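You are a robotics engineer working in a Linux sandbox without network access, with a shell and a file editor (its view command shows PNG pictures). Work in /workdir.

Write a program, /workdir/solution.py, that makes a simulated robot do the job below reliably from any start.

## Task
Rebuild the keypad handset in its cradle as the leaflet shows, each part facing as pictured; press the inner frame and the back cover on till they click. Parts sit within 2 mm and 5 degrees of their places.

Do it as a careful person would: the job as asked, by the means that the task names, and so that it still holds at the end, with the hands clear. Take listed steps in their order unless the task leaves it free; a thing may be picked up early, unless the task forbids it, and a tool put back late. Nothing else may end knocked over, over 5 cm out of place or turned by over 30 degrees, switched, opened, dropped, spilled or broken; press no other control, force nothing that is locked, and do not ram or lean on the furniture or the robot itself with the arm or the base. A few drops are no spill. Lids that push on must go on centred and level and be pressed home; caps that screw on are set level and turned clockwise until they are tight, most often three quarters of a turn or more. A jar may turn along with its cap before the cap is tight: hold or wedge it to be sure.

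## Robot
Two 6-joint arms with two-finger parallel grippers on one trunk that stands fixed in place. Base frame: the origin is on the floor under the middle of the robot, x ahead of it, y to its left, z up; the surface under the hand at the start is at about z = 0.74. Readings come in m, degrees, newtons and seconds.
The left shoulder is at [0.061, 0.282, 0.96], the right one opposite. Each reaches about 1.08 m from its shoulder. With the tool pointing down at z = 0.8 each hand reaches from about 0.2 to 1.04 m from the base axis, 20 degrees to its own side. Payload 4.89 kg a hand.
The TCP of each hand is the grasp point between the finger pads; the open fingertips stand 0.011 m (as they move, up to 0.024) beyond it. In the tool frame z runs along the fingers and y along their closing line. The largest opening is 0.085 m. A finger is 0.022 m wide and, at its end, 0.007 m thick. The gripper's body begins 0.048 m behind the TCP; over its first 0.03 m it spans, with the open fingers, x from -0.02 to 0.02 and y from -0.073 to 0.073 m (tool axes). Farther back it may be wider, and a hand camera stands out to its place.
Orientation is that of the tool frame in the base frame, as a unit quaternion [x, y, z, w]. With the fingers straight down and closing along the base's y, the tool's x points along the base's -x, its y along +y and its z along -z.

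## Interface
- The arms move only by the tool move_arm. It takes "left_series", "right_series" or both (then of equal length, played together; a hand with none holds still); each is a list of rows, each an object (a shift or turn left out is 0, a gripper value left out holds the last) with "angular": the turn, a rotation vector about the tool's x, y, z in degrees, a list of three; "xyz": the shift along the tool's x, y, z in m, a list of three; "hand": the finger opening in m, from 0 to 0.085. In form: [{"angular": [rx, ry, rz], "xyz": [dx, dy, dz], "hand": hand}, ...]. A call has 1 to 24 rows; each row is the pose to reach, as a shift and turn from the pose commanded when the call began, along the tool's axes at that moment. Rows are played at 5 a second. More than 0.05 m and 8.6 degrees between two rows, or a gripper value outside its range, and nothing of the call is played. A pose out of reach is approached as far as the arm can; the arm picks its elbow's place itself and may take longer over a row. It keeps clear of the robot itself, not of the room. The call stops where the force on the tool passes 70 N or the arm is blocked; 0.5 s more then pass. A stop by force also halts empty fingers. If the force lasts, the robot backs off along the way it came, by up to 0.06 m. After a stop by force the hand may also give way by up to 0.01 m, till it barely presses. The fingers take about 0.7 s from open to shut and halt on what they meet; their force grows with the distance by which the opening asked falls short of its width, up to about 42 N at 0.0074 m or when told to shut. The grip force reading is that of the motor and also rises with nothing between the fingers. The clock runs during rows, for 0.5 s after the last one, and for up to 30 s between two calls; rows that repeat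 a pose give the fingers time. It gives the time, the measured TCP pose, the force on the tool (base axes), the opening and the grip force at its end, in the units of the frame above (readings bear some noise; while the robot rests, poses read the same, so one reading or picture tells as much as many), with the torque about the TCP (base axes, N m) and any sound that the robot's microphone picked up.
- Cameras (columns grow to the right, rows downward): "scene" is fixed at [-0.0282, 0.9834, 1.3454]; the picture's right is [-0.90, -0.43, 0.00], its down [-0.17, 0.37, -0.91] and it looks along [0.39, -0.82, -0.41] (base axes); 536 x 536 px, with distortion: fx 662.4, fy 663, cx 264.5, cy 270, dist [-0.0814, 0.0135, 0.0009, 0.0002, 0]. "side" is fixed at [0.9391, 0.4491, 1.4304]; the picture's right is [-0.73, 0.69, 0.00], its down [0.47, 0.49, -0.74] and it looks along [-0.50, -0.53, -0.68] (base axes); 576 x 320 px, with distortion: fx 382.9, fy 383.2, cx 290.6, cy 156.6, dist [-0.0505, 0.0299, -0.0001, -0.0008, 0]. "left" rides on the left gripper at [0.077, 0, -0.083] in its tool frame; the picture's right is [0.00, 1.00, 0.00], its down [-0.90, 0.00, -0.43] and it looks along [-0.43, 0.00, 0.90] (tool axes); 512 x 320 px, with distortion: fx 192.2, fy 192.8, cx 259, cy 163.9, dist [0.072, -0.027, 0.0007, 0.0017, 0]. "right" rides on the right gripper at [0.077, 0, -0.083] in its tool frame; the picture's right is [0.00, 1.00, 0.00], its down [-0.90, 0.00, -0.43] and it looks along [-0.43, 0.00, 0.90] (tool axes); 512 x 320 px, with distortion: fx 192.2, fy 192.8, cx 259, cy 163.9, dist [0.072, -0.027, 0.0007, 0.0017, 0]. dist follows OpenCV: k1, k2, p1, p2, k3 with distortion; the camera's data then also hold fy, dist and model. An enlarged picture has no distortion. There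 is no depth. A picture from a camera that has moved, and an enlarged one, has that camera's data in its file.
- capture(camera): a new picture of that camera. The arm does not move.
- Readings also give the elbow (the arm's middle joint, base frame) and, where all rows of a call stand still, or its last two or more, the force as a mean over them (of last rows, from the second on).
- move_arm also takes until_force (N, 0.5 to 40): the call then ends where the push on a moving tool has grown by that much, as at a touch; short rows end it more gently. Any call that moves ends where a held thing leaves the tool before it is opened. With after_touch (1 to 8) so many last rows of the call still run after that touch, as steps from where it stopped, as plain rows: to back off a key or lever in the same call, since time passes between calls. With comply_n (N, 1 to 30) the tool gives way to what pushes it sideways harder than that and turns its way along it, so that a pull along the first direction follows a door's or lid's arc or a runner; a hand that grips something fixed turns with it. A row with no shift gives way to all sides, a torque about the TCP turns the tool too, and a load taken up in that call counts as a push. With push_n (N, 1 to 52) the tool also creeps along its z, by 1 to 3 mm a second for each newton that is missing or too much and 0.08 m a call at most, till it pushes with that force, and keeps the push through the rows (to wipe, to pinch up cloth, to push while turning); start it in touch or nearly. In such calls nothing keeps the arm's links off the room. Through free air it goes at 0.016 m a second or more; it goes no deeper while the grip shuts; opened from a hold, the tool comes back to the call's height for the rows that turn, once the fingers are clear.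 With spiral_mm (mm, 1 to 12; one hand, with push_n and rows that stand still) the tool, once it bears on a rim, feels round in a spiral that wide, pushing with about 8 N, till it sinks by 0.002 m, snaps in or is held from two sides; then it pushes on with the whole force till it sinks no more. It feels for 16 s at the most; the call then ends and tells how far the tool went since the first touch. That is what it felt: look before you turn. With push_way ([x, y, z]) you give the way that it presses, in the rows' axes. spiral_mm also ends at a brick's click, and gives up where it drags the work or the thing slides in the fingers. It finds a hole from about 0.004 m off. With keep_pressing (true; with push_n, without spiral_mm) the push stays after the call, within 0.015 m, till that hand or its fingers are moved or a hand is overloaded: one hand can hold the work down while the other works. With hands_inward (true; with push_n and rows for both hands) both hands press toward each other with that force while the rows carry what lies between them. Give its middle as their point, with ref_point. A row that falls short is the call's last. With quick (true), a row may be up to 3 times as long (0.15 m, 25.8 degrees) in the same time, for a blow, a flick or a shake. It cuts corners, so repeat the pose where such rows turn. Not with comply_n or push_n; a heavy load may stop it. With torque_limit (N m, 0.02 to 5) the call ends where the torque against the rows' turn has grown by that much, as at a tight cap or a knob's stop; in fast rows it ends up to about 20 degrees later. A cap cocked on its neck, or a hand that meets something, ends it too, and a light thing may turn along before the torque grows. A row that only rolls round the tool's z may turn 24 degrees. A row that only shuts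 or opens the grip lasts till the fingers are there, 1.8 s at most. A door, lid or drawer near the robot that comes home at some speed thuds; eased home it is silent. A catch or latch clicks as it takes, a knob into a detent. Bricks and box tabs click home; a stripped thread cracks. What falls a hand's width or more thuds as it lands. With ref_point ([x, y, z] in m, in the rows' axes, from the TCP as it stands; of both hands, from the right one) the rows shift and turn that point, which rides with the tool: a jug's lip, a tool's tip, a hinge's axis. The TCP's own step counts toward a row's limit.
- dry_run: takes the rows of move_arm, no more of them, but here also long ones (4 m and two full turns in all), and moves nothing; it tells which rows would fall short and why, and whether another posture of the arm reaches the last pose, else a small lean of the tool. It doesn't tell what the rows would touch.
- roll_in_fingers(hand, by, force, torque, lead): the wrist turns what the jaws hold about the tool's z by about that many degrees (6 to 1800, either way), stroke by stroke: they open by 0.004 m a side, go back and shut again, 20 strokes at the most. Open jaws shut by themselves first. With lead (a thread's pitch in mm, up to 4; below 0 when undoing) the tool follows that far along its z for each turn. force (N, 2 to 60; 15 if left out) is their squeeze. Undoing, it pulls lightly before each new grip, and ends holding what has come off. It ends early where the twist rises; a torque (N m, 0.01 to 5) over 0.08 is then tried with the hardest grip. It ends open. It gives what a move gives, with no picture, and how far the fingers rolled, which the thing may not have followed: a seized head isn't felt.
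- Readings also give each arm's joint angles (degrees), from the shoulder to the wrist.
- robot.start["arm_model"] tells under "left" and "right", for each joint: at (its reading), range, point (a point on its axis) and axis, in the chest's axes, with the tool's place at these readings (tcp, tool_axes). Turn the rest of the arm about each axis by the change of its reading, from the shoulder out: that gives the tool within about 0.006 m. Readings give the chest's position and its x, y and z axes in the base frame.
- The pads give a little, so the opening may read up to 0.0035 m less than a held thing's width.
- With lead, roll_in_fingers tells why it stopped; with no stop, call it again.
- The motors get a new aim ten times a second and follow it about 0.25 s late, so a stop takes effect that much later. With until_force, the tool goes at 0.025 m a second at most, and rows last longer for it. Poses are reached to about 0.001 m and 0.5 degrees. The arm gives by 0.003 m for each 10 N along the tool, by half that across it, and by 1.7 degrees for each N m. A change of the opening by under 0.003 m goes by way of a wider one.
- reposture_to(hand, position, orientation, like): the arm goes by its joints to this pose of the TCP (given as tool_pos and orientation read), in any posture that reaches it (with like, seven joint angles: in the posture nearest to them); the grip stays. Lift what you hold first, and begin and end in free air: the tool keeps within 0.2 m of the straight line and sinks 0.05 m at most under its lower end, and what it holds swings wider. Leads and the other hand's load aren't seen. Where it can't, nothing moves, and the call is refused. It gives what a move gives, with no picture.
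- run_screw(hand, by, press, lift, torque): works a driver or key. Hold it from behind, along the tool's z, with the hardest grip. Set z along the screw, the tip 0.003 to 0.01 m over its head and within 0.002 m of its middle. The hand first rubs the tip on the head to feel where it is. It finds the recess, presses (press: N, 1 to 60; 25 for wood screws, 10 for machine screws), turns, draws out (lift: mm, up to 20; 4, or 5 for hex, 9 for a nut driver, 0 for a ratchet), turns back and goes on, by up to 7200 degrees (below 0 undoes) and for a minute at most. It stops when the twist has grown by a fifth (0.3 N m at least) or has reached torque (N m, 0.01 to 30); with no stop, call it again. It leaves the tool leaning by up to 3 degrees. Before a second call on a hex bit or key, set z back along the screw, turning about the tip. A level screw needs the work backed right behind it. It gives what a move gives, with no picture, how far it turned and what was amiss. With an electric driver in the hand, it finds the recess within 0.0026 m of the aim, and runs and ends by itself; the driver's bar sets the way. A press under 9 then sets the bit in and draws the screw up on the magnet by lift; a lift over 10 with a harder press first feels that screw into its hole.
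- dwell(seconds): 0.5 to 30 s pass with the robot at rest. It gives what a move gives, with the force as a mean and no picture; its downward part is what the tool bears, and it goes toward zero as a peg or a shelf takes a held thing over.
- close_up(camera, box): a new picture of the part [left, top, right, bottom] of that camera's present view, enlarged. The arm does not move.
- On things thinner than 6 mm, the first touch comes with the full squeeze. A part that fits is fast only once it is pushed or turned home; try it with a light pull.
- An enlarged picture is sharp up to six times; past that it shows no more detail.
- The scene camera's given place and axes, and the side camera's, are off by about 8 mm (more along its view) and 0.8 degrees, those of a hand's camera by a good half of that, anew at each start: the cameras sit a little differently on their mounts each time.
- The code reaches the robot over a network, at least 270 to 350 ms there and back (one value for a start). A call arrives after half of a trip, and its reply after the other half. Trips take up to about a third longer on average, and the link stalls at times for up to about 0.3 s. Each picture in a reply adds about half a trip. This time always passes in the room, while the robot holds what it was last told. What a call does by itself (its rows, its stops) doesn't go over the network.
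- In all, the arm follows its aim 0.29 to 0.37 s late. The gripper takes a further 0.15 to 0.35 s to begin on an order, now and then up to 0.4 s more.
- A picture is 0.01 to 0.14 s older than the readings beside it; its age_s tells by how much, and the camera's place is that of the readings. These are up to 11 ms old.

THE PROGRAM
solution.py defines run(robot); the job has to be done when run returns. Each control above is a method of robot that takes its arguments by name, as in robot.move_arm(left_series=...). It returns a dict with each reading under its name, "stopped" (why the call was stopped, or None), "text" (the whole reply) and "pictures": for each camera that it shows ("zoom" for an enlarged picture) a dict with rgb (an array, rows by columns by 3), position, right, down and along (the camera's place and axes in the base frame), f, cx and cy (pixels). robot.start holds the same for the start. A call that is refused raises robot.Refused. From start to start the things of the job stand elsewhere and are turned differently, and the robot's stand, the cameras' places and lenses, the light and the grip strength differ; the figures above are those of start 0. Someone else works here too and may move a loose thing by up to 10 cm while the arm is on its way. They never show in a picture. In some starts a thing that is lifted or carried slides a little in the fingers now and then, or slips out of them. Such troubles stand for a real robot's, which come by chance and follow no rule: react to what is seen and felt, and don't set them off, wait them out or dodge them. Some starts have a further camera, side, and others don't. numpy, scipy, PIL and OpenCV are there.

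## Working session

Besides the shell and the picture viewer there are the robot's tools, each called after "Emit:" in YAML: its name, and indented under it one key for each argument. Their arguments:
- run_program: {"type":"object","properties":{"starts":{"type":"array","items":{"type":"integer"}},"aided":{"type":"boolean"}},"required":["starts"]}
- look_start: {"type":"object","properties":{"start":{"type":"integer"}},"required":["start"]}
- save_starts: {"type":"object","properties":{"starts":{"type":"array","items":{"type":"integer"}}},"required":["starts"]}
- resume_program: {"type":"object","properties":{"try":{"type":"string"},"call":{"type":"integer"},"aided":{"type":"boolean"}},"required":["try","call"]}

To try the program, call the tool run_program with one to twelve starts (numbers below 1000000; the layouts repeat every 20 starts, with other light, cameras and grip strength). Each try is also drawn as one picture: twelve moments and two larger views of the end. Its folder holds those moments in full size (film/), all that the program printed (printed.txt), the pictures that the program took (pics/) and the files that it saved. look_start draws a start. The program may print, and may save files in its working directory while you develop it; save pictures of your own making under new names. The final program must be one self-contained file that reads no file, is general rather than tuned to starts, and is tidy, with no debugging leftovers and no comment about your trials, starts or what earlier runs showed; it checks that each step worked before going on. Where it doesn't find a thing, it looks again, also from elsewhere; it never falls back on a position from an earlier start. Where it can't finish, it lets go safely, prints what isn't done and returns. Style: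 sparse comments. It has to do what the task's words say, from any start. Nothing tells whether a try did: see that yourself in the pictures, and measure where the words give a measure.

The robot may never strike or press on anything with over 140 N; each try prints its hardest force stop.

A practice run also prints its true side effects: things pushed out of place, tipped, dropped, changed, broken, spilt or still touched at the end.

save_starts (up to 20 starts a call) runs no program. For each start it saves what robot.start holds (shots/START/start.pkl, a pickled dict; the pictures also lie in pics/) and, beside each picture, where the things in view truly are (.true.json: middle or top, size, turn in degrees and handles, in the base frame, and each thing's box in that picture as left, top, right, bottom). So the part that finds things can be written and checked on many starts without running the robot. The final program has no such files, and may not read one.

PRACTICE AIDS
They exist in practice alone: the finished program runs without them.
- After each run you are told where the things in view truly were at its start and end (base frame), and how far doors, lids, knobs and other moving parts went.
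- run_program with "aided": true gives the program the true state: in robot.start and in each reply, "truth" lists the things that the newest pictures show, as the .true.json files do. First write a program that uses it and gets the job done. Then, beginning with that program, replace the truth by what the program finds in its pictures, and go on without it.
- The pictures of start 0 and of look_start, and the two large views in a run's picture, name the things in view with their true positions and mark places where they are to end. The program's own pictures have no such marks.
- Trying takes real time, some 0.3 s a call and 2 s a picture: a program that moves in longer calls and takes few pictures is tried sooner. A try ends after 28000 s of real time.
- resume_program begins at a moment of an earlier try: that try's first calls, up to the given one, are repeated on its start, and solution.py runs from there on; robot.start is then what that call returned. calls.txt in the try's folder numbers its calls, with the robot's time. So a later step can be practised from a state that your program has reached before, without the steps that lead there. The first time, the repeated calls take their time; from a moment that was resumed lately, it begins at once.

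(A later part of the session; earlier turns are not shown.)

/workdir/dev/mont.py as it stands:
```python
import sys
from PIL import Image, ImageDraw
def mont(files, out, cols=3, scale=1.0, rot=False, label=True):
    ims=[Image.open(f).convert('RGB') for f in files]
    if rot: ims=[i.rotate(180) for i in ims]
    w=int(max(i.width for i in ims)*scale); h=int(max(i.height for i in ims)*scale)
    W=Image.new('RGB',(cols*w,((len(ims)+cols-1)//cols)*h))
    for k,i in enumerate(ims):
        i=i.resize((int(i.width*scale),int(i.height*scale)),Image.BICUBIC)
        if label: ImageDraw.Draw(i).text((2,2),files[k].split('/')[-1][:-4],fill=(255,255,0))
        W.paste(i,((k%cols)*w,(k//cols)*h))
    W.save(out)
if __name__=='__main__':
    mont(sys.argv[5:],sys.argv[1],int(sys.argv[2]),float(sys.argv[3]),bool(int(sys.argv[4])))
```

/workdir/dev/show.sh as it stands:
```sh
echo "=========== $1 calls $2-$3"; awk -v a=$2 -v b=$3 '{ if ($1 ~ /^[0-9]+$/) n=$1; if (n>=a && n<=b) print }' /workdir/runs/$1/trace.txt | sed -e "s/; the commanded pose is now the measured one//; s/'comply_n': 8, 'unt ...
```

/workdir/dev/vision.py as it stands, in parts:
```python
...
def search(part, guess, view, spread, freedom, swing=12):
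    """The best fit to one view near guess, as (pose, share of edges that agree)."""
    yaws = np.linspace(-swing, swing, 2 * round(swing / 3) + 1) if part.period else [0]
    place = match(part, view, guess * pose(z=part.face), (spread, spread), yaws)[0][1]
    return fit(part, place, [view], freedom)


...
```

Emit:
run_program:
  starts: [20,21,22,23,24,25,26,27,28,29]
  aided: true

```text
start 20: the program ran to its end; ended at 1218 s after 708 calls; force stops 0; side effects: none; picture: runs/027_start20/film.png
truly, at the start (base frame, m): white keypad middle [0.463, 0.145, 0.756], turned -90.0 degrees; silver display middle [0.563, 0.145, 0.756], turned -90.0 degrees; small black earpiece middle [0.588, 0.215, 0.756], turned -90.0 degrees; green main board middle [0.513, 0.295, 0.756], turned -90.0 degrees; square phone camera middle [0.513, 0.215, 0.758], turned -90.0 degrees; round vibration motor middle [0.438, 0.215, 0.757], turned -90.0 degrees; gold loudspeaker middle [0.593, -0.12, 0.757], turned -90.0 degrees; orange sim card middle [0.528, -0.12, 0.755], turned -90.0 degrees; yellow battery middle [0.443, -0.12, 0.758], turned -90.0 degrees; grey inner frame middle [0.513, -0.045, 0.759], turned -90.0 degrees; blue back cover middle [0.537, -0.29, 0.753], turned -26.0 degrees; blue front shell middle [0.513, 0.05, 0.767], turned -90.0 degrees; aluminium cradle middle [0.513, 0.05, 0.757], turned -90.0 degrees; green work board middle [0.513, 0.05, 0.747], turned -90.0 degrees; keypad phone leaflet middle [0.803, -0.01, 0.873], turned -85.0 degrees
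truly, at the end (base frame, m): white keypad middle [0.487, 0.05, 0.765], turned -89.0 degrees; silver display middle [0.533, 0.05, 0.765], turned -89.0 degrees; small black earpiece middle [0.562, 0.051, 0.765], turned -89.0 degrees; green main board middle [0.514, 0.05, 0.768], turned -89.0 degrees; square phone camera middle [0.561, 0.05, 0.772], turned -89.0 degrees; round vibration motor middle [0.547, 0.05, 0.77], turned -90.0 degrees; gold loudspeaker middle [0.47, 0.05, 0.772], turned -89.0 degrees; orange sim card middle [0.508, 0.04, 0.771], turned 83.0 degrees; yellow battery middle [0.443, -0.12, 0.758], turned -90.0 degrees; grey inner frame middle [0.513, 0.05, 0.772], turned -89.0 degrees; blue back cover middle [0.537, -0.291, 0.753], turned -26.0 degrees
Stopped at the SIM card: it could not be brought into its place. Not fitted: SIM card, battery, back cover.

start 21: the program ran to its end; ended at 913 s after 559 calls; force stops 0; side effects: none; picture: runs/027_start21/film.png
truly, at the start (base frame, m): white keypad middle [0.363, 0.145, 0.756], turned -90.0 degrees; silver display middle [0.463, 0.145, 0.756], turned -90.0 degrees; small black earpiece middle [0.488, 0.215, 0.756], turned -90.0 degrees; green main board middle [0.413, 0.295, 0.756], turned -90.0 degrees; square phone camera middle [0.413, 0.215, 0.758], turned -90.0 degrees; round vibration motor middle [0.338, 0.215, 0.757], turned -90.0 degrees; gold loudspeaker middle [0.493, -0.12, 0.757], turned -90.0 degrees; orange sim card middle [0.428, -0.12, 0.755], turned -90.0 degrees; yellow battery middle [0.343, -0.12, 0.758], turned -90.0 degrees; grey inner frame middle [0.413, -0.045, 0.759], turned -90.0 degrees; blue back cover middle [0.399, -0.234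, 0.755], turned 8.0 degrees; keypad phone leaflet middle [0.706, -0.022, 0.873], turned -103.0 degrees; yellow spares carton middle [0.917, -0.422, 0.815], turned -86.0 degrees; white spares carton middle [0.92, -0.415, 0.785], turned -93.0 degrees; teal spares carton middle [0.918, -0.42, 0.755], turned -88.0 degrees; blue front shell middle [0.413, 0.05, 0.767], turned -90.0 degrees
truly, at the end (base frame, m): white keypad middle [0.388, 0.051, 0.765], turned -90.0 degrees; silver display middle [0.434, 0.051, 0.765], turned -90.0 degrees; small black earpiece middle [0.462, 0.052, 0.765], turned -90.0 degrees; green main board middle [0.414, 0.051, 0.768], turned -90.0 degrees; square phone camera middle [0.46, 0.051, 0.772], turned -90.0 degrees; gold loudspeaker middle [0.371, 0.051, 0.772], turned -90.0 degrees; yellow battery middle [0.41, 0.051, 0.774], turned -90.0 degrees; grey inner frame middle [0.414, 0.051, 0.772], turned -90.0 degrees; blue back cover middle [0.414, 0.051, 0.771], turned -90.0 degrees; keypad phone leaflet middle [0.706, -0.022, 0.873], turned -103.0 degrees

start 22: the program ran to its end; ended at 127 s after 62 calls; force stops 0; side effects: none; picture: runs/027_start22/film.png
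truly, at the start (base frame, m): white keypad middle [0.363, 0.045, 0.756], turned -90.0 degrees; silver display middle [0.463, 0.045, 0.756], turned -90.0 degrees; small black earpiece middle [0.488, 0.115, 0.756], turned -90.0 degrees; green main board middle [0.413, 0.195, 0.756], turned -90.0 degrees; square phone camera middle [0.413, 0.115, 0.758], turned -90.0 degrees; round vibration motor middle [0.338, 0.115, 0.757], turned -90.0 degrees; gold loudspeaker middle [0.493, -0.22, 0.757], turned -90.0 degrees; orange sim card middle [0.428, -0.22, 0.755], turned -90.0 degrees; yellow battery middle [0.343, -0.22, 0.758], turned -90.0 degrees; grey inner frame middle [0.413, -0.145, 0.759], turned -90.0 degrees; blue back cover middle [0.345, -0.334, 0.755], turned -4.0 degrees; keypad phone leaflet middle [0.717, -0.092, 0.873], turned -89.0 degrees; blue front shell middle [0.413, -0.05, 0.767], turned -90.0 degrees; aluminium cradle middle [0.413, -0.05, 0.757], turned -90.0 degrees; green work board middle [0.413, -0.05, 0.747], turned -90.0 degrees
truly, at the end (base frame, m): white keypad middle [0.363, 0.045, 0.756], turned -90.0 degrees; silver display middle [0.463, 0.045, 0.756], turned -90.0 degrees; small black earpiece middle [0.488, 0.115, 0.756], turned -90.0 degrees; green main board middle [0.413, 0.195, 0.756], turned -90.0 degrees; square phone camera middle [0.413, 0.115, 0.758], turned -90.0 degrees; round vibration motor middle [0.338, 0.115, 0.757], turned -90.0 degrees; gold loudspeaker middle [0.493, -0.22, 0.757], turned -90.0 degrees; orange sim card middle [0.428, -0.22, 0.755], turned -90.0 degrees; yellow battery middle [0.343, -0.22, 0.758], turned -90.0 degrees; grey inner frame middle [0.413, -0.145, 0.759], turned -90.0 degrees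; blue back cover middle [0.345, -0.334, 0.755], turned -4.0 degrees
Stopped at the earpiece: the views of the front shell do not agree. Not fitted: earpiece, display, keypad, main board, vibration motor, camera, inner frame, loudspeaker, SIM card, battery, back cover.

start 23: the program ran to its end; ended at 1788 s after 1098 calls; force stops 0; side effects: none; picture: runs/027_start23/film.png
truly, at the start (base frame, m): white keypad middle [0.363, 0.145, 0.756], turned -90.0 degrees; silver display middle [0.463, 0.145, 0.756], turned -90.0 degrees; small black earpiece middle [0.488, 0.215, 0.756], turned -90.0 degrees; green main board middle [0.413, 0.295, 0.756], turned -90.0 degrees; square phone camera middle [0.413, 0.215, 0.758], turned -90.0 degrees; round vibration motor middle [0.338, 0.215, 0.757], turned -90.0 degrees; gold loudspeaker middle [0.493, -0.12, 0.757], turned -90.0 degrees; orange sim card middle [0.428, -0.12, 0.755], turned -90.0 degrees; yellow battery middle [0.343, -0.12, 0.758], turned -90.0 degrees; grey inner frame middle [0.413, -0.045, 0.759], turned -90.0 degrees; blue back cover middle [0.431, -0.182, 0.755], turned 84.0 degrees; keypad phone leaflet middle [0.713, 0.087, 0.873], turned -79.0 degrees; blue front shell middle [0.413, 0.05, 0.767], turned -90.0 degrees; aluminium cradle middle [0.413, 0.05, 0.757], turned -90.0 degrees; green work board middle [0.413, 0.05, 0.747], turned -90.0 degrees
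truly, at the end (base frame, m): white keypad middle [0.383, 0.05, 0.765], turned -90.0 degrees; silver display middle [0.429, 0.05, 0.765], turned -90.0 degrees; small black earpiece middle [0.458, 0.05, 0.765], turned -90.0 degrees; green main board middle [0.409, 0.05, 0.768], turned -90.0 degrees; gold loudspeaker middle [0.366, 0.05, 0.772], turned -91.0 degrees; orange sim card middle [0.404, 0.05, 0.77], turned -91.0 degrees; yellow battery middle [0.404, 0.05, 0.774], turned -90.0 degrees; grey inner frame middle [0.409, 0.05, 0.772], turned -91.0 degrees; blue back cover middle [0.414, 0.05, 0.775], turned -91.0 degrees
Stopped at the back cover: it could not be brought into its place. Not fitted: back cover.

start 24: the program ran to its end; ended at 1405 s after 719 calls; force stops 0; side effects: none; picture: runs/027_start24/film.png
truly, at the start (base frame, m): white keypad middle [0.413, 0.145, 0.756], turned -90.0 degrees; silver display middle [0.513, 0.145, 0.756], turned -90.0 degrees; small black earpiece middle [0.538, 0.215, 0.756], turned -90.0 degrees; green main board middle [0.463, 0.295, 0.756], turned -90.0 degrees; square phone camera middle [0.463, 0.215, 0.758], turned -90.0 degrees; round vibration motor middle [0.388, 0.215, 0.757], turned -90.0 degrees; gold loudspeaker middle [0.543, -0.12, 0.757], turned -90.0 degrees; orange sim card middle [0.478, -0.12, 0.755], turned -90.0 degrees; yellow battery middle [0.393, -0.12, 0.758], turned -90.0 degrees; grey inner frame middle [0.463, -0.045, 0.759], turned -90.0 degrees; blue back cover middle [0.51, -0.283, 0.753], turned 69.0 degrees; keypad phone leaflet middle [0.733, 0.128, 0.873], turned -88.0 degrees; blue front shell middle [0.463, 0.05, 0.767], turned -90.0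 degrees; aluminium cradle middle [0.463, 0.05, 0.757], turned -90.0 degrees; green work board middle [0.463, 0.05, 0.747], turned -90.0 degrees
truly, at the end (base frame, m): white keypad middle [0.438, 0.05, 0.765], turned -90.0 degrees; silver display middle [0.483, 0.05, 0.765], turned -90.0 degrees; small black earpiece middle [0.512, 0.049, 0.765], turned -90.0 degrees; green main board middle [0.464, 0.05, 0.768], turned -90.0 degrees; square phone camera middle [0.511, 0.05, 0.772], turned -90.0 degrees; round vibration motor middle [0.496, 0.051, 0.77], turned -90.0 degrees; gold loudspeaker middle [0.421, 0.05, 0.772], turned -92.0 degrees; orange sim card middle [0.459, 0.062, 0.771], turned 89.0 degrees; yellow battery middle [0.393, -0.12, 0.758], turned -90.0 degrees; grey inner frame middle [0.464, 0.05, 0.772], turned -90.0 degrees; blue back cover middle [0.51, -0.283, 0.753], turned 69.0 degrees; keypad phone leaflet middle [0.733, 0.128, 0.873], turned -88.0 degrees
Stopped at the SIM card: it could not be brought into its place. Not fitted: SIM card, battery, back cover.

start 25: the program ran to its end; ended at 997 s after 593 calls; force stops 0; side effects: none; picture: runs/027_start25/film.png
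truly, at the start (base frame, m): white keypad middle [0.413, 0.045, 0.756], turned -90.0 degrees; silver display middle [0.513, 0.045, 0.756], turned -90.0 degrees; small black earpiece middle [0.538, 0.115, 0.756], turned -90.0 degrees; green main board middle [0.463, 0.195, 0.756], turned -90.0 degrees; square phone camera middle [0.463, 0.115, 0.758], turned -90.0 degrees; round vibration motor middle [0.388, 0.115, 0.757], turned -90.0 degrees; gold loudspeaker middle [0.543, -0.22, 0.757], turned -90.0 degrees; orange sim card middle [0.478, -0.22, 0.755], turned -90.0 degrees; yellow battery middle [0.393, -0.22, 0.758], turned -90.0 degrees; grey inner frame middle [0.463, -0.145, 0.759], turned -90.0 degrees; blue back cover middle [0.568, -0.333, 0.755], turned 1.0 degrees; keypad phone leaflet middle [0.758, -0.028, 0.873], turned -94.0 degrees; blue front shell middle [0.463, -0.05, 0.767], turned -90.0 degrees; aluminium cradle middle [0.463, -0.05, 0.757], turned -90.0 degrees; green work board middle [0.463, -0.05, 0.747], turned -90.0 degrees
truly, at the end (base frame, m): white keypad middle [0.438, -0.049, 0.765], turned -90.0 degrees; silver display middle [0.483, -0.049, 0.765], turned -90.0 degrees; small black earpiece middle [0.512, -0.049, 0.765], turned -91.0 degrees; green main board middle [0.463, -0.049, 0.768], turned -90.0 degrees; square phone camera middle [0.511, -0.049, 0.772], turned -90.0 degrees; round vibration motor middle [0.496, -0.048, 0.77], turned -92.0 degrees; gold loudspeaker middle [0.42, -0.049, 0.772], turned -90.0 degrees; orange sim card middle [0.459, -0.049, 0.77], turned -89.0 degrees; yellow battery middle [0.459, -0.049, 0.774], turned -90.0 degrees; grey inner frame middle [0.463, -0.049, 0.772], turned -90.0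 degrees; blue back cover middle [0.463, -0.049, 0.771], turned -90.0 degrees

start 26: the program ran to its end; ended at 1095 s after 680 calls; force stops 0; side effects: none; picture: runs/027_start26/film.png
truly, at the start (base frame, m): white keypad middle [0.563, 0.145, 0.756], turned -90.0 degrees; silver display middle [0.663, 0.145, 0.756], turned -90.0 degrees; small black earpiece middle [0.688, 0.215, 0.756], turned -90.0 degrees; green main board middle [0.613, 0.295, 0.756], turned -90.0 degrees; square phone camera middle [0.613, 0.215, 0.758], turned -90.0 degrees; round vibration motor middle [0.538, 0.215, 0.757], turned -90.0 degrees; gold loudspeaker middle [0.693, -0.12, 0.757], turned -90.0 degrees; orange sim card middle [0.628, -0.12, 0.755], turned -90.0 degrees; yellow battery middle [0.543, -0.12, 0.758], turned -90.0 degrees; grey inner frame middle [0.613, -0.045, 0.759], turned -90.0 degrees; blue back cover middle [0.632, -0.281, 0.754], turned -125.0 degrees; keypad phone leaflet middle [0.875, 0.06, 0.873], turned -88.0 degrees; blue front shell middle [0.613, 0.05, 0.767], turned -90.0 degrees; aluminium cradle middle [0.613, 0.05, 0.757], turned -90.0 degrees; green work board middle [0.613, 0.05, 0.747], turned -90.0 degrees
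truly, at the end (base frame, m): white keypad middle [0.583, 0.05, 0.765], turned -90.0 degrees; silver display middle [0.627, 0.05, 0.765], turned -90.0 degrees; small black earpiece middle [0.656, 0.05, 0.765], turned -90.0 degrees; green main board middle [0.613, 0.05, 0.771], turned -90.0 degrees; square phone camera middle [0.613, 0.215, 0.758], turned -90.0 degrees; round vibration motor middle [0.538, 0.215, 0.757], turned -90.0 degrees; gold loudspeaker middle [0.693, -0.12, 0.757], turned -90.0 degrees; orange sim card middle [0.628, -0.12, 0.755], turned -90.0 degrees; yellow battery middle [0.543, -0.12, 0.758], turned -90.0 degrees; grey inner frame middle [0.613, -0.045, 0.759], turned -90.0 degrees; blue back cover middle [0.632, -0.282, 0.753], turned -125.0 degrees
Stopped at the main board: it could not be brought into its place. Not fitted: main board, vibration motor, camera, inner frame, loudspeaker, SIM card, battery, back cover.

start 27: the program ran to its end; ended at 2000 s after 1157 calls; force stops 0; side effects: none; picture: runs/027_start27/film.png
truly, at the start (base frame, m): white keypad middle [0.363, 0.145, 0.756], turned -90.0 degrees; silver display middle [0.463, 0.145, 0.756], turned -90.0 degrees; small black earpiece middle [0.488, 0.215, 0.756], turned -90.0 degrees; green main board middle [0.413, 0.295, 0.756], turned -90.0 degrees; square phone camera middle [0.413, 0.215, 0.758], turned -90.0 degrees; round vibration motor middle [0.338, 0.215, 0.757], turned -90.0 degrees; gold loudspeaker middle [0.493, -0.12, 0.757], turned -90.0 degrees; orange sim card middle [0.428, -0.12, 0.755], turned -90.0 degrees; yellow battery middle [0.343, -0.12, 0.758], turned -90.0 degrees; grey inner frame middle [0.413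, -0.045, 0.759], turned -90.0 degrees; blue back cover middle [0.369, -0.265, 0.755], turned -170.0 degrees; keypad phone leaflet middle [0.703, 0.076, 0.873], turned -91.0 degrees; blue front shell middle [0.413, 0.05, 0.767], turned -90.0 degrees; aluminium cradle middle [0.413, 0.05, 0.757], turned -90.0 degrees; green work board middle [0.413, 0.05, 0.747], turned -90.0 degrees
truly, at the end (base frame, m): white keypad middle [0.384, 0.05, 0.765], turned -90.0 degrees; silver display middle [0.429, 0.051, 0.765], turned -90.0 degrees; small black earpiece middle [0.458, 0.051, 0.765], turned -90.0 degrees; green main board middle [0.409, 0.051, 0.768], turned -90.0 degrees; square phone camera middle [0.457, 0.051, 0.772], turned -90.0 degrees; round vibration motor middle [0.443, 0.051, 0.77], turned -83.0 degrees; gold loudspeaker middle [0.366, 0.05, 0.772], turned -89.0 degrees; orange sim card middle [0.405, 0.051, 0.77], turned -89.0 degrees; yellow battery middle [0.405, 0.05, 0.774], turned -89.0 degrees; grey inner frame middle [0.41, 0.05, 0.772], turned -90.0 degrees; blue back cover middle [0.414, 0.05, 0.775], turned -89.0 degrees
Stopped at the back cover: it could not be brought into its place. Not fitted: back cover.

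start 28: the program ran to its end; ended at 1025 s after 630 calls; force stops 0; side effects: none; picture: runs/027_start28/film.png
truly, at the start (base frame, m): white keypad middle [0.463, 0.145, 0.756], turned -90.0 degrees; silver display middle [0.563, 0.145, 0.756], turned -90.0 degrees; small black earpiece middle [0.588, 0.215, 0.756], turned -90.0 degrees; green main board middle [0.513, 0.295, 0.756], turned -90.0 degrees; square phone camera middle [0.513, 0.215, 0.758], turned -90.0 degrees; round vibration motor middle [0.438, 0.215, 0.757], turned -90.0 degrees; gold loudspeaker middle [0.593, -0.12, 0.757], turned -90.0 degrees; orange sim card middle [0.528, -0.12, 0.755], turned -90.0 degrees; yellow battery middle [0.443, -0.12, 0.758], turned -90.0 degrees; grey inner frame middle [0.513, -0.045, 0.759], turned -90.0 degrees; blue back cover middle [0.471, -0.262, 0.755], turned 38.0 degrees; blue front shell middle [0.513, 0.05, 0.767], turned -90.0 degrees; aluminium cradle middle [0.513, 0.05, 0.757], turned -90.0 degrees; green work board middle [0.513, 0.05, 0.747], turned -90.0 degrees; keypad phone leaflet middle [0.784, 0.011, 0.873], turned -90.0 degrees
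truly, at the end (base frame, m): white keypad middle [0.487, 0.049, 0.765], turned -90.0 degrees; silver display middle [0.533, 0.049, 0.765], turned -90.0 degrees; small black earpiece middle [0.562, 0.049, 0.765], turned -90.0 degrees; green main board middle [0.513, 0.05, 0.768], turned -90.0 degrees; square phone camera middle [0.56, 0.05, 0.772], turned -90.0 degrees; round vibration motor middle [0.546, 0.05, 0.77], turned -91.0 degrees; gold loudspeaker middle [0.471, 0.048, 0.771], turned -90.0 degrees; orange sim card middle [0.509, 0.049, 0.77], turned -89.0 degrees; yellow battery middle [0.509, 0.049, 0.773], turned -90.0 degrees; grey inner frame middle [0.514, 0.049, 0.772], turned -90.0 degrees; blue back cover middle [0.513, 0.049, 0.771], turned -90.0 degrees

start 29: the program ran to its end; ended at 1047 s after 631 calls; force stops 0; side effects: none; picture: runs/027_start29/film.png
truly, at the start (base frame, m): white keypad middle [0.463, 0.095, 0.756], turned -90.0 degrees; silver display middle [0.563, 0.095, 0.756], turned -90.0 degrees; small black earpiece middle [0.588, 0.165, 0.756], turned -90.0 degrees; green main board middle [0.513, 0.245, 0.756], turned -90.0 degrees; square phone camera middle [0.513, 0.165, 0.758], turned -90.0 degrees; round vibration motor middle [0.438, 0.165, 0.757], turned -90.0 degrees; gold loudspeaker middle [0.593, -0.17, 0.757], turned -90.0 degrees; orange sim card middle [0.528, -0.17, 0.755], turned -90.0 degrees; yellow battery middle [0.443, -0.17, 0.758], turned -90.0 degrees; grey inner frame middle [0.513, -0.095, 0.759], turned -90.0 degrees; blue back cover middle [0.479, -0.284, 0.755], turned -14.0 degrees; keypad phone leaflet middle [0.809, 0.004, 0.873], turned -87.0 degrees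; blue front shell middle [0.513, 0.0, 0.767], turned -90.0 degrees; aluminium cradle middle [0.513, 0.0, 0.757], turned -90.0 degrees; green work board middle [0.513, 0.0, 0.747], turned -90.0 degrees
truly, at the end (base frame, m): white keypad middle [0.487, -0.001, 0.765], turned -89.0 degrees; silver display middle [0.533, -0.001, 0.765], turned -89.0 degrees; small black earpiece middle [0.561, 0.0, 0.765], turned -89.0 degrees; green main board middle [0.513, -0.001, 0.768], turned -89.0 degrees; square phone camera middle [0.561, 0.0, 0.772], turned -90.0 degrees; yellow battery middle [0.508, -0.001, 0.774], turned -90.0 degrees; grey inner frame middle [0.513, -0.001, 0.772], turned -90.0 degrees; blue back cover middle [0.513, -0.001, 0.771], turned -90.0 degrees
```

```bash
cd /workdir; cat > dev/digest.py <<'E'
import re,glob,sys
for d in sorted(glob.glob(f'/workdir/runs/{sys.argv[1]}_start*'),key=lambda s:int(s.split('start')[1])):
    print('==',d.split('/')[-1]); line='';part=None
    for l in open(d+'/log.txt'):
        n=l[1:].split()[0] if l[0]=='[' else ''
        m=re.search(r'---- (.*?) \(\(',l)
        if m:
            if m[1]!=part:
                if re.search('SAB|MISS|SHIFT|HIGH|SLID|STOP|wig|met|None|Trace',line): print('  ',line)
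                part=m[1]; line=f'{part[:7]}@{n}:'
            else: line+=' look'
        m=re.search(r'(SABOTAGE|RESULT) .*?<\[(.*?)\] \[(.*?)\]>',l)
        if m:
            p=[float(v) for v in (m[2]+' '+m[3]).split()]
            line+=f' {m[1][:3]}({p[0]:.1f},{p[1]:.1f},t{(p[3]**2+p[4]**2)**.5:.0f},y{p[5]:.0f})'
        if 'RESULT' in l and 'None' in l: line+=' None'
        m=re.search(r'(FEEL|HIGH) \D+?(-?[\d.]+) \[',l)
        if m: line+=f' {m[1]}{m[2]}'
        if 'SHIFT' in l: line+=' SHIFT'
        if 'WIGGLE' in l: line+=' wig'
        if 'met something' in l and 'MISS' not in l: line+=' met'
        m=re.search(r'SLID \[(.*?)\]',l)
        if m: line+=' SLID('+','.join(f'{float(v):.1f}' for v in m[1].split())+')'
        m=re.search(r'(MISS|STOPPED) (.*)',l)
        if m: line+=f' {m[1]}@{n}[{m[2][:28]}]'
        if 'Traceback' in l: line+=' Traceback'
    print('  ',line)
E
python3 dev/digest.py 027 | cut -c1-420
```

```text
== 027_start20
   earpiec@46: SAB(-1.5,-2.3,t0,y-4) RES(0.2,-0.2,t1,y-0) FEEL0.25
   keypad@124: SAB(-0.7,-3.3,t0,y-6) RES(0.7,-1.4,t2,y-5) SHIFT RES(-0.3,-0.4,t1,y0) FEEL0.15
   main bo@179: SAB(-0.6,1.9,t0,y0) wig RES(-0.2,1.6,t1,y0) FEEL-0.25
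   camera@264: SAB(-0.7,2.9,t0,y5) RES(-0.6,1.3,t2,y-0) HIGH0.85 SHIFT RES(0.3,0.1,t0,y0) FEEL-0.45
   inner f@316: SAB(0.4,-1.9,t0,y2) wig wig wig RES(-0.0,-1.2,t0,y-0) FEEL0.05
   loudspe@387: RES(-0.1,0.4,t1,y0) HIGH0.65 SHIFT RES(-0.2,-0.1,t0,y0) FEEL0.45
   SIM car@444: SAB(-3.2,-0.0,t0,y1) RES(-3.3,0.1,t3,y1) SHIFT RES(-1.9,0.5,t2,y-1) SHIFT RES(-1.2,0.1,t3,y0) HIGH1.45 SHIFT RES(-0.9,0.4,t2,y-2) HIGH1.45 SHIFT RES(1.4,6.9,t6,y-10) SHIFT look look met MISS@573[the fingers met something] RES(0.9,2.2,t4,y-7) SHIFT RES(0.3,-4.1,t6,y0) SHIFT None look look look look look look look MISS@629[it was not found] None look look look look look look look MISS@652[it was not fou
== 027_start21
   earpiec@44: SAB(-2.4,1.8,t0,y4) RES(-1.2,2.4,t10,y16) SHIFT RES(-0.1,0.1,t1,y0) FEEL0.20
   display@107: SAB(-0.6,-2.6,t0,y-1) RES(0.1,-2.4,t3,y-1) SHIFT RES(-0.1,-0.2,t1,y-0) FEEL-0.20
   main bo@188: SLID(-0.1,-2.0,0.8) SLID(-0.0,-1.9,1.2) RES(-0.3,0.2,t0,y-0) FEEL-0.50
   vibrati@225: SAB(1.4,-1.3,t0,y-3) RES(1.1,-1.3,t2,y-0) HIGH1.10 SHIFT RES(0.3,0.1,t1,y-0) FEEL-0.40
   camera@278: SAB(-2.1,-1.7,t0,y6) RES(-0.4,-0.0,t4,y0) SHIFT RES(-1.3,-0.2,t3,y0) FEEL0.70
   SIM car@402: SAB(2.1,-0.8,t0,y4) RES(0.6,-0.8,t5,y6) SHIFT RES(0.0,0.5,t1,y-0) FEEL0.30
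   back co@487: SAB(2.7,1.4,t0,y-0) SLID(0.1,0.6,3.1) wig SLID(0.1,0.9,4.7) SLID(0.2,0.9,4.8) SLID(0.3,1.6,8.0) wig SLID(0.4,1.9,9.5) SLID(0.3,2.0,9.8) SLID(0.5,2.5,12.6) wig SLID(0.6,2.9,14.6) RES(0.5,0.8,t1,y0) FEEL0.10
== 027_start22
    MISS@21[the views of the front shell] MISS@40[the views of the front shell] MISS@59[the views of the front shell] STOPPED@59[the views of the front shell]
== 027_start23
   earpiec@45: SAB(1.7,1.0,t0,y6) RES(0.1,-0.1,t0,y1) FEEL0.10
   main bo@153: SAB(-1.5,-1.1,t0,y1) wig RES(-1.1,-1.0,t0,y1) FEEL-0.30
   vibrati@197: SAB(-0.1,2.3,t0,y-5) RES(0.3,0.3,t2,y-0) FEEL-0.30
   camera@234: SAB(-1.1,-2.5,t0,y-3) RES(0.3,-0.4,t2,y0) FEEL-0.40
   SIM car@343: SAB(-2.1,-0.4,t0,y0) RES(-2.0,-0.1,t2,y0) SHIFT RES(-1.6,-0.5,t3,y0) HIGH1.60 SHIFT RES(-0.4,0.3,t0,y-1) FEEL0.30
   battery@417: SAB(-0.2,-2.3,t0,y6) wig wig wig RES(-1.4,-2.4,t6,y5) SHIFT RES(0.1,0.2,t1,y0) FEEL0.35
   back co@490: SAB(2.9,-0.4,t0,y0) wig SLID(0.1,-0.2,-1.4) SLID(0.1,-0.3,-1.6) SLID(-0.0,-0.1,-1.7) wig SLID(-0.0,-0.3,-2.6) SLID(0.1,-0.4,-2.8) SLID(-0.0,-0.2,-3.1) wig SLID(-0.1,-0.2,-3.6) RES(3.0,-0.6,t2,y-0) HIGH4.20 SHIFT RES(2.2,-0.4,t2,y-0) HIGH4.10 SHIFT RES(-0.3,-0.5,t2,y-0) HIGH4.40 look wig wig wig RES(-0.9,-0.6,t3,y-0) SHIFT RES(0.8,-0.0,t2,y-0) HIGH4.10 SHIFT RES(0.4,-0.0,t2,y-0) HIGH4.30 look wig wig w
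== 027_start24
   vibrati@184: SAB(2.5,0.4,t0,y1) RES(0.5,0.1,t2,y-0) FEEL-0.00
   inner f@251: SAB(-1.7,-3.0,t0,y-0) wig wig wig None look look look look look look look MISS@348[it was not found] RES(-1.6,-2.6,t0,y0) HIGH3.10 SHIFT RES(-0.1,0.3,t0,y-0) FEEL0.30
   loudspe@384: SAB(0.3,3.0,t0,y-4) RES(0.4,3.3,t5,y-4) SHIFT RES(0.7,-0.2,t1,y-2) FEEL0.50
   SIM car@434: RES(-0.2,1.8,t5,y0) SHIFT None look look look look look look look MISS@533[it was not found] None look look look look look look look MISS@588[it was not found] None look look look look look look look MISS@623[it was not found] None look look look look look look look MISS@670[it was not found] None look look look look look look look MISS@713[it was not found] None STOPPED@717[it could not be brought in
== 027_start25
   earpiec@45: SAB(-1.9,-0.6,t0,y-2) RES(-1.3,1.1,t12,y-11) SHIFT RES(0.2,0.2,t1,y-1) FEEL0.40
   keypad@133: SAB(-2.5,-2.0,t0,y-4) RES(-1.8,-2.1,t4,y-4) SHIFT RES(0.1,-0.1,t1,y-0) FEEL0.10
   main bo@182: SLID(-0.1,-2.7,-0.1) SLID(-0.1,-2.6,-0.2) RES(0.1,0.1,t0,y-0) FEEL-0.20
   vibrati@222: SAB(-2.8,0.2,t0,y-3) RES(0.1,0.4,t2,y-0) FEEL-0.30
   camera@255: SAB(0.2,-2.6,t0,y0) RES(-0.1,-1.6,t2,y0) SHIFT RES(0.1,0.5,t1,y0) FEEL-0.70
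   loudspe@341: SAB(-0.5,-3.0,t0,y-4) RES(-0.1,-2.9,t5,y-3) SHIFT RES(0.1,-0.1,t0,y-0) FEEL0.10
   battery@427: SAB(-1.9,1.6,t0,y-6) wig SLID(0.0,0.2,1.1) SLID(0.1,0.2,1.8) wig SLID(0.1,0.2,1.9) SLID(0.1,0.2,2.0) SLID(0.1,0.3,2.4) wig SLID(0.1,0.3,2.9) RES(-2.1,2.1,t7,y-5) SHIFT RES(0.3,0.5,t1,y-0) FEEL0.35
   back co@501: SAB(-2.2,0.6,t0,y0) SLID(-0.1,-0.1,-5.0) wig SLID(-0.1,0.0,-5.0) SLID(-0.1,0.1,-5.0) SLID(-0.2,-0.1,-10.4) wig SLID(-0.2,0.1,-10.0) SLID(-0.2,0.1,-10.1) SLID(-0.2,-0.2,-15.4) wig SLID(-0.2,-0.1,-15.6) RES(-2.7,0.8,t5,y-0) SHIFT RES(-0.2,-0.1,t0,y-0) FEEL0.40
== 027_start26
   earpiec@44: SAB(-1.9,1.6,t0,y1) RES(-3.6,0.4,t18,y1) SHIFT RES(0.1,0.1,t0,y0) FEEL0.15
   keypad@127: SAB(0.7,-1.8,t0,y-6) RES(0.8,-1.8,t2,y-5) SHIFT RES(-0.0,0.2,t1,y-0) FEEL0.15
   main bo@181: SAB(3.3,-0.3,t0,y-0) wig wig SLID(-0.0,0.2,-1.1) wig SLID(-0.0,0.2,-1.1) RES(4.7,-0.2,t3,y-0) HIGH2.45 SHIFT RES(4.0,0.1,t3,y0) HIGH2.45 SHIFT RES(0.1,-0.2,t3,y0) HIGH2.55 look look wig SLID(-0.0,0.3,-2.2) RES(0.1,-0.4,t3,y-0) SHIFT RES(-0.2,-0.2,t3,y-0) HIGH2.55 SHIFT RES(0.3,-0.3,t3,y-0) HIGH2.55 look look SLID(0.0,0.2,-1.5) wig SLID(-0.0,0.4,-2.6) RES(0.1,-0.5,t3,y-0) HIGH2.45 SHIFT RES(0.0,-0.2,t2
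== 027_start27
   earpiec@46: SAB(1.3,-1.2,t0,y-5) RES(0.9,0.0,t10,y-8) SHIFT RES(0.1,-0.0,t1,y-1) FEEL0.00
   keypad@132: SAB(2.3,-2.0,t0,y2) RES(0.8,-1.0,t3,y3) HIGH0.80 SHIFT RES(-0.1,-0.1,t0,y0) FEEL0.30
   main bo@185: SAB(-0.5,-2.6,t0,y-2) wig wig SLID(-0.0,0.2,-1.0) SLID(-0.0,0.2,-1.1) SLID(-0.0,0.2,-1.4) wig SLID(-0.0,0.2,-1.8) RES(0.4,-2.3,t3,y-2) HIGH2.20 SHIFT RES(-0.3,0.2,t0,y0) FEEL-0.40
   vibrati@259: SAB(1.8,0.1,t0,y6) RES(1.5,0.7,t2,y-0) HIGH0.90 SHIFT RES(0.6,0.4,t1,y-0) FEEL-0.40
   camera@313: SAB(0.1,-1.9,t0,y-7) RES(-0.5,-1.5,t2,y0) HIGH0.80 SHIFT RES(0.1,0.1,t0,y0) FEEL-0.50
   inner f@364: SLID(-0.0,-3.3,-0.3) SLID(-0.1,-3.1,-0.1) RES(0.3,0.3,t0,y0) FEEL0.20
   battery@474: SAB(-1.5,1.0,t0,y-7) wig wig wig RES(-2.7,1.2,t7,y-8) SHIFT RES(-2.7,0.1,t7,y0) SHIFT RES(0.3,0.3,t0,y-0) FEEL0.05
   back co@569: SAB(3.1,0.5,t0,y-0) SLID(0.0,0.3,1.7) wig SLID(0.1,0.3,1.9) SLID(0.1,0.3,1.7) SLID(0.0,0.3,2.0) wig SLID(0.1,0.6,3.0) SLID(0.1,0.5,3.0) SLID(0.1,0.6,3.8) wig SLID(0.1,0.8,4.4) RES(2.9,0.6,t2,y-0) HIGH4.20 SHIFT RES(-0.0,-0.1,t2,y0) HIGH4.20 SHIFT RES(0.1,-0.3,t2,y0) HIGH4.10 look wig wig SLID(0.1,0.2,1.6) SLID(0.1,0.2,1.6) SLID(0.1,0.4,2.2) wig SLID(0.1,0.4,2.6) RES(-0.2,-0.5,t2,y0) HIGH4.00 SHIFT RES
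== 027_start28
    MISS@41[the views of the front shell]
   keypad@132: SAB(-2.9,1.5,t0,y8) RES(-2.6,1.9,t9,y8) SHIFT RES(2.6,-0.6,t2,y0) SHIFT RES(-0.1,0.1,t1,y-0) FEEL0.00
   vibrati@233: SAB(1.8,1.0,t0,y-4) RES(1.4,2.0,t1,y-0) SHIFT RES(0.3,0.1,t2,y-0) FEEL-0.20
   camera@286: SAB(2.1,1.9,t0,y4) RES(2.5,2.3,t1,y0) SHIFT RES(-0.2,-0.3,t0,y0) FEEL-0.50
   inner f@339: SAB(-1.8,2.5,t0,y-1) wig wig wig RES(-0.8,1.9,t0,y0) FEEL0.30
   loudspe@410: SAB(1.0,2.0,t0,y-3) RES(0.3,2.1,t5,y-4) SHIFT RES(0.5,-0.1,t0,y0) FEEL0.30
   battery@501: SAB(1.4,-1.2,t0,y2) wig wig wig RES(-0.1,-0.3,t0,y-0) FEEL0.05
   back co@564: SAB(1.1,-2.7,t0,y0) wig wig wig RES(0.6,-1.9,t0,y-0) FEEL1.20
== 027_start29
   display@81: SAB(2.7,0.0,t0,y6) RES(2.0,0.3,t0,y6) SHIFT MISS@107[it slipped out of the finger] RES(2.0,-0.0,t2,y0) SHIFT RES(0.4,-0.2,t0,y-0) FEEL-0.15
   keypad@144: SAB(2.4,1.8,t0,y-2) RES(2.0,1.9,t0,y-2) SHIFT RES(-0.2,0.1,t1,y-0) FEEL0.05
   loudspe@342: SAB(0.5,1.9,t0,y-6) RES(0.6,2.8,t5,y-6) SHIFT RES(0.0,0.3,t0,y-2) FEEL0.45
   battery@428: SAB(-1.9,-2.0,t0,y-0) wig wig RES(-1.5,-1.6,t0,y-0) FEEL0.20
   back co@476: SAB(1.0,-2.4,t0,y-2) wig wig wig RES(0.3,-2.2,t3,y-2) HIGH11.05 SHIFT RES(0.2,-0.2,t3,y-2) HIGH11.05 SHIFT RES(-0.0,-0.5,t2,y-2) HIGH11.25 look wig wig wig RES(-0.8,-0.2,t0,y0) FEEL0.15
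```

```bash
cd /workdir; grep -E "calib|shell" runs/027_start22/log.txt | cut -c1-200 | head -16; grep -E "calib \[" runs/027_start2[^2]/log.txt | cut -c1-190; grep -n "RESULT SIM\|SHIFT SIM" runs/027_start24/log.txt | head -3
```

```text
[3 v0 6s] shell 0.77 <[413.03 -46.13 762.  ] [0. 0. 0.]>
[16 v6 29s] calib view 1.00
[16 v6 29s] calib view 1.00
[16 v6 29s] calib view 1.00
[16 v6 29s] calib view 0.79
[16 v6 29s] calib view 0.79
[16 v6 29s] calib view 1.00
[21 v6 45s] calib [ 11.28 -10.83  16.36  -3.59  -5.07  -0.67   6.11  -2.13  -0.07  -0.97] <[415.92 -48.45 761.93] [ 0.    0.   -1.32]> 1.24 763.93 [-0.51 -0.1  -0.18]
[21 v6 45s] MISS the views of the front shell do not agree
[35 v12 67s] calib view 1.00
[35 v12 67s] calib view 1.00
[35 v12 67s] calib view 1.00
[35 v12 67s] calib view 1.00
[35 v12 67s] calib view 0.79
[35 v12 67s] calib view 1.00
[40 v12 82s] calib [-5.33 -8.47 16.59 -2.27  1.65 -1.83  4.4  -2.35 -0.17  2.3 ] <[414.18 -48.63 761.83] [0.   0.   1.96]> 1.53 763.83 [-0.44 -0.16 -0.18]
runs/027_start20/log.txt:[21 v6 42s] calib [ 4.2   2.96 -9.94  0.38 -0.42  0.16 -2.73  3.19 -0.07 -0.3 ] <[512.71  50.08 761.93] [ 0.    0.   -0.08]> 0.06 763.93 [ 0.43 -0.05 -0.11]
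runs/027_start20/log.txt:[41 v12 83s] calib [-4.93  0.04  3.36 -0.3   0.14  0.33  2.31 -4.37 -0.1  -0.25] <[512.71  50.16 761.83] [0.   0.   0.04]> 0.08 763.83 [-0.79  1.19 -0.06]
runs/027_start21/log.txt:[21 v6 42s] calib [-3.01 -6.82 -2.28 -0.28 -0.23  0.09 -6.37 -3.52  0.03 -0.16] <[412.71  50.03 762.03] [ 0.    0.   -0.03]> 0.05 764.03 [ 0.65  0.38 -0.16]
runs/027_start21/log.txt:[40 v12 83s] calib [ 4.1   1.42 -0.84 -0.   -0.18 -0.24  0.94  3.41  0.    0.17] <[412.72  50.01 762.03] [ 0.    0.   -0.02]> 0.07 764.03 [-1.05  0.48 -0.07]
runs/027_start23/log.txt:[21 v6 42s] calib [-0.65 -8.61  2.47 -0.15 -0.29  0.36 -6.3  -1.1  -0.07 -0.43] <[412.83  50.17 761.93] [ 0.    0.   -0.18]> 0.07 763.93 [-0.2   0.84 -0.1 ]
runs/027_start23/log.txt:[40 v12 83s] calib [ 0.02 -4.83 -2.27  0.06  0.05 -0.04 -5.59  0.06  0.    0.09] <[412.73  50.07 761.93] [ 0.    0.   -0.03]> 0.08 763.93 [-0.91 -0.88  0.04]
runs/027_start24/log.txt:[21 v6 44s] calib [-2.96 -3.58  2.46 -0.05  0.24 -0.19 -2.03 -2.44 -0.27  0.26] <[462.67  49.84 761.73] [0.   0.   0.01]> 0.09 763.73 [-0.48  0.15 -0.22]
runs/027_start24/log.txt:[40 v12 85s] calib [ 0.33  2.87 -3.4   0.43  0.17  0.37 -0.07  1.37  0.2  -0.23] <[462.76  49.94 761.93] [0.  0.  0.1]> 0.12 763.93 [ 0.02 -0.95 -0.02]
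runs/027_start25/log.txt:[21 v6 43s] calib [-1.84  0.08  1.01  0.12 -0.07  0.3   0.13 -1.8  -0.17 -0.36] <[462.67 -49.86 761.83] [0.   0.   0.06]> 0.06 763.83 [-0.3  -0.28 -0.25]
runs/027_start25/log.txt:[40 v12 83s] calib [-2.97  4.25 -6.47  0.18 -0.4   0.74  0.58 -3.45  0.2  -0.86] <[462.69 -49.85 762.03] [ 0.    0.   -0.06]> 0.05 764.03 [ 0.96 -0.05 -0.09]
runs/027_start26/log.txt:[20 v6 41s] calib [-3.39  1.   -4.85  0.61  0.27 -0.33 -2.93 -2.97 -0.07  0.38] <[612.75  49.93 761.93] [ 0.    0.   -0.16]> 0.06 763.93 [0.39 0.43 0.05]
runs/027_start26/log.txt:[39 v12 82s] calib [ 0.98  0.07 -0.98 -0.26 -0.32  0.29  0.42  0.4   0.1  -0.38] <[612.85  50.   762.03] [ 0.    0.   -0.14]> 0.08 764.03 [-0.98 -0.03 -0.02]
runs/027_start27/log.txt:[21 v6 43s] calib [ 2.34 -1.33 -9.37 -0.13  0.1  -0.31 -4.79  2.24 -0.07  0.32] <[412.83  49.92 761.93] [0.   0.   0.06]> 0.09 763.93 [-0.35  0.29 -0.09]
runs/027_start27/log.txt:[41 v12 87s] calib [ 0.86 -0.59  8.84 -0.18 -0.44  0.42  3.83  0.26  0.2  -0.59] <[412.88  49.81 762.13] [ 0.    0.   -0.11]> 0.10 764.13 [ 0.32 -0.93 -0.15]
runs/027_start28/log.txt:[21 v6 43s] calib [-4.04  6.19 -6.3   0.21  0.08  0.25  2.27 -3.61  0.03 -0.23] <[512.91  50.07 762.03] [0.   0.   0.06]> 0.06 764.03 [ 0.62 -0.34 -0.13]
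runs/027_start28/log.txt:[41 v12 84s] calib [-18.78   9.5   -9.16   2.06   7.64  -1.05  -2.92   2.22  -0.1    3.53] <[512.14  50.37 761.93] [0.   0.   3.51]> 1.82 763.93 [-0.39  1.43  0.11]
runs/027_start28/log.txt:[60 v18 119s] calib [  2.07   2.97 -11.16   0.03  -0.08  -0.07  -2.23   1.81  -0.2    0.04] <[512.85  50.11 761.83] [0.   0.   0.01]> 0.08 763.83 [-0.39  1.41  0.16]
runs/027_start29/log.txt:[20 v6 41s] calib [ 1.75 -1.01 -4.76 -0.55  0.35  0.42 -1.4   3.13  0.13 -0.26] <[512.87  -0.14 762.13] [ 0.  0. -0.]> 0.07 764.13 [ 0.27 -0.26 -0.23]
runs/027_start29/log.txt:[40 v12 83s] calib [-2.75 -1.99 -1.08  0.45 -0.23  0.38 -3.49 -2.99 -0.3  -0.45] <[512.98  -0.03 761.83] [ 0.    0.   -0.13]> 0.07 763.83 [ 0.21  1.07 -0.11]
172:[463 v130 823s] RESULT SIM card <[-0.19  1.84  0.6 ] [ 5.34 -0.81  0.06]>
173:[470 v130 836s] SHIFT SIM card [0.1  0.29 0.08] [-0.7  0.3  3.3] 13.90 0.20
177:[480 v133 849s] RESULT SIM card None
```

```bash
cd /workdir; sh dev/show.sh 027_start24 464 480 | grep -vE "^\[|find" | cut -c1-200; python3 dev/mont.py /tmp/m.png 3 1.15 0 runs/027_start24/v130.png runs/027_start24/v131.png runs/027_start24/v133.png $(grep "RESULT SIM" runs/027_start20/log.txt | sed -n '4,8p' | sed -E 's/.* v([0-9]+) .*/runs\/027_start20\/v\1.png/'); grep -E "SHIFT SIM|RESULT SIM" runs/027_start20/log.txt | head -14 | cut -c1-140
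```

```text
=========== 027_start24 calls 464-480
464 825.4 right 2 [45.41  0.14  6.04] [-0.02 -0.15  0.31] 0.02371116477390216 {} -> [459.4  50.4 813.3] [0.7, -0.7, 0.4] 0.024 0.1 []
465 827.0 right 3 [ 0.47 -0.29  8.89] [-0.   -0.23 -0.27] 0.02371116477390216 {} -> [458.1  49.8 804.9] [-0.3, 0.2, -0.3] 0.024 0.0 []
466 828.4 right 2 [-0.76  0.29  7.89] [0. 0. 0.] None {C} -> [459.5  50.2 796.9] [0.4, -0.8, -0.2] 0.024 0.1 []
467 829.8 right 2 [ 0.3  -0.05 -0.06] [0.23 0.15 0.  ] None {C} -> [458.4  50.1 796.8] [0.1, 0.0, 0.0] 0.024 0.0 []
468 831.8 right 5 [0. 0. 0.] [0. 0. 0.] None {'push_n': 2, 'push_way': [0.003983904386294729, -0.004015903618313161, 0.9999840003839908]} -> [458.8  50.  794.7] [0.3, 0.3, 4.7] 0.024 0.0 []
469 833.8 right 5 [0. 0. 0.] [0. 0. 0.] None {'push_n': 2, 'push_way': [0.003983904386294729, -0.004015903618313161, 0.9999840003839908]} -> [458.9  50.1 794.7] [-0.2, -0.7, 2.8] 0.024 0.4 []
470 835.5 right 2 [0. 0. 0.] [0. 0. 0.] 0.013800000000000002 {} -> [459.   50.4 795.1] [-0.7, 0.3, 3.3] 0.0139 0.2 []
471 838.1 right 8 [-0.08 -0.29 -0.  ] [0. 0. 0.] None {'push_n': 1, 'push_way': [0.003975884699343721, -0.006015825541059312, 0.9999740007539786]} -> [459.   50.4 795.2] [0.3, 0.3, 3.2] 0.0139 0.0 []
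472 839.7 right 2 [0. 0. 0.] [0. 0. 0.] 0.0195 {} -> [459.5  50.  795. ] [0.5, 0.6, 0.8] 0.0194 0.1 []
473 841.5 right 4 [  0.07   0.02 -12.  ] [0. 0. 0.] None {C} -> [459.1  50.1 806.2] [0.6, 1.0, -0.1] 0.0194 0.1 []
474 842.8 right 1 [ 0.03  0.02 -7.63] [0. 0. 0.] None {} -> [458.9  49.7 813.7] [0.0, 0.3, -0.1] 0.0194 0.0 []
475 844.5 right 4 [-49.43   0.92 -15.53] [ 0.11 -0.34 -0.57] 0.07 {} -> [508.   49.8 829.8] [-0.3, -0.2, -0.2] 0.071 0.0 []
476 close_up {'right', 'box': [123, 17, 409, 196]} []
      TRUE white keypad [438.  50. 765.] (-90.0, 0)
      TRUE small black earpiece [512.  49. 765.] (-90.0, 0)
      TRUE green main board [464.  50. 768.] (-90.0, 0)
      TRUE square phone camera [511.  50. 772.] (-90.0, 0)
      TRUE orange sim card [459.  62. 771.] (89.0, 180)
      TRUE grey inner frame [464.  50. 772.] (-90.0, 0)
      TRUE blue front shell [464.  50. 767.] (-90.0, 0)
477 846.9 right 4 [48.46 -0.26 10.05] [-0.31  0.41  0.3 ] 0.07 {} -> [459.8  49.6 820.2] [0.2, -0.1, 0.1] 0.071 0.1 []
478 close_up {'right', 'box': [211, 151, 313, 215]} []
479 849.1 right 4 [-44.66  -0.48   0.87] [0.15 0.21 0.26] 0.07 {} -> [504.7  49.5 818.5] [0.5, -0.3, -0.1] 0.071 0.1 []
480 close_up {'right', 'box': [204, 91, 321, 164]} []
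[466 v114 732s] RESULT SIM card <[-3.31  0.15  1.12] [1.22 2.98 1.03]>
[473 v114 746s] SHIFT SIM card [0.3  0.74 0.23] [0.1 0.6 2.3] 12.80 1.40
[483 v117 759s] RESULT SIM card <[-1.92  0.5   0.32] [ 0.2   2.17 -0.6 ]>
[489 v117 770s] SHIFT SIM card [-0.14 -0.37  0.13] [-1.1 -0.5  1.7] 11.80 1.30
[499 v120 784s] RESULT SIM card <[-1.24  0.14  0.67] [0.8  2.63 0.08]>
[511 v120 804s] SHIFT SIM card [0.03 0.24 0.13] [-0.1 -1.8  4.3] 13.70 0.10
[521 v123 818s] RESULT SIM card <[-0.93  0.4   0.32] [ 0.68  2.32 -2.01]>
[537 v123 844s] SHIFT SIM card [-0.16  0.34 -0.17] [0.6 0.4 3.1] 11.80 0.00
[547 v126 858s] RESULT SIM card <[1.44 6.88 0.34] [  5.79  -0.71 -10.12]>
[553 v126 869s] SHIFT SIM card [-0.43  0.65 -0.17] [0.3 1.5 5. ] 14.10 1.60
[578 v135 908s] RESULT SIM card <[0.88 2.23 0.55] [ 3.6   0.04 -6.73]>
[585 v135 922s] SHIFT SIM card [-0.57 -0.2   0.43] [-0.2  1.   4.3] 13.60 0.10
[595 v138 936s] RESULT SIM card <[ 0.31 -4.12  0.5 ] [-5.51 -0.82  0.15]>
[602 v138 948s] SHIFT SIM card [-0.26 -0.35 -0.17] [-0.3 -2.4  4.2] 13.50 0.00
```

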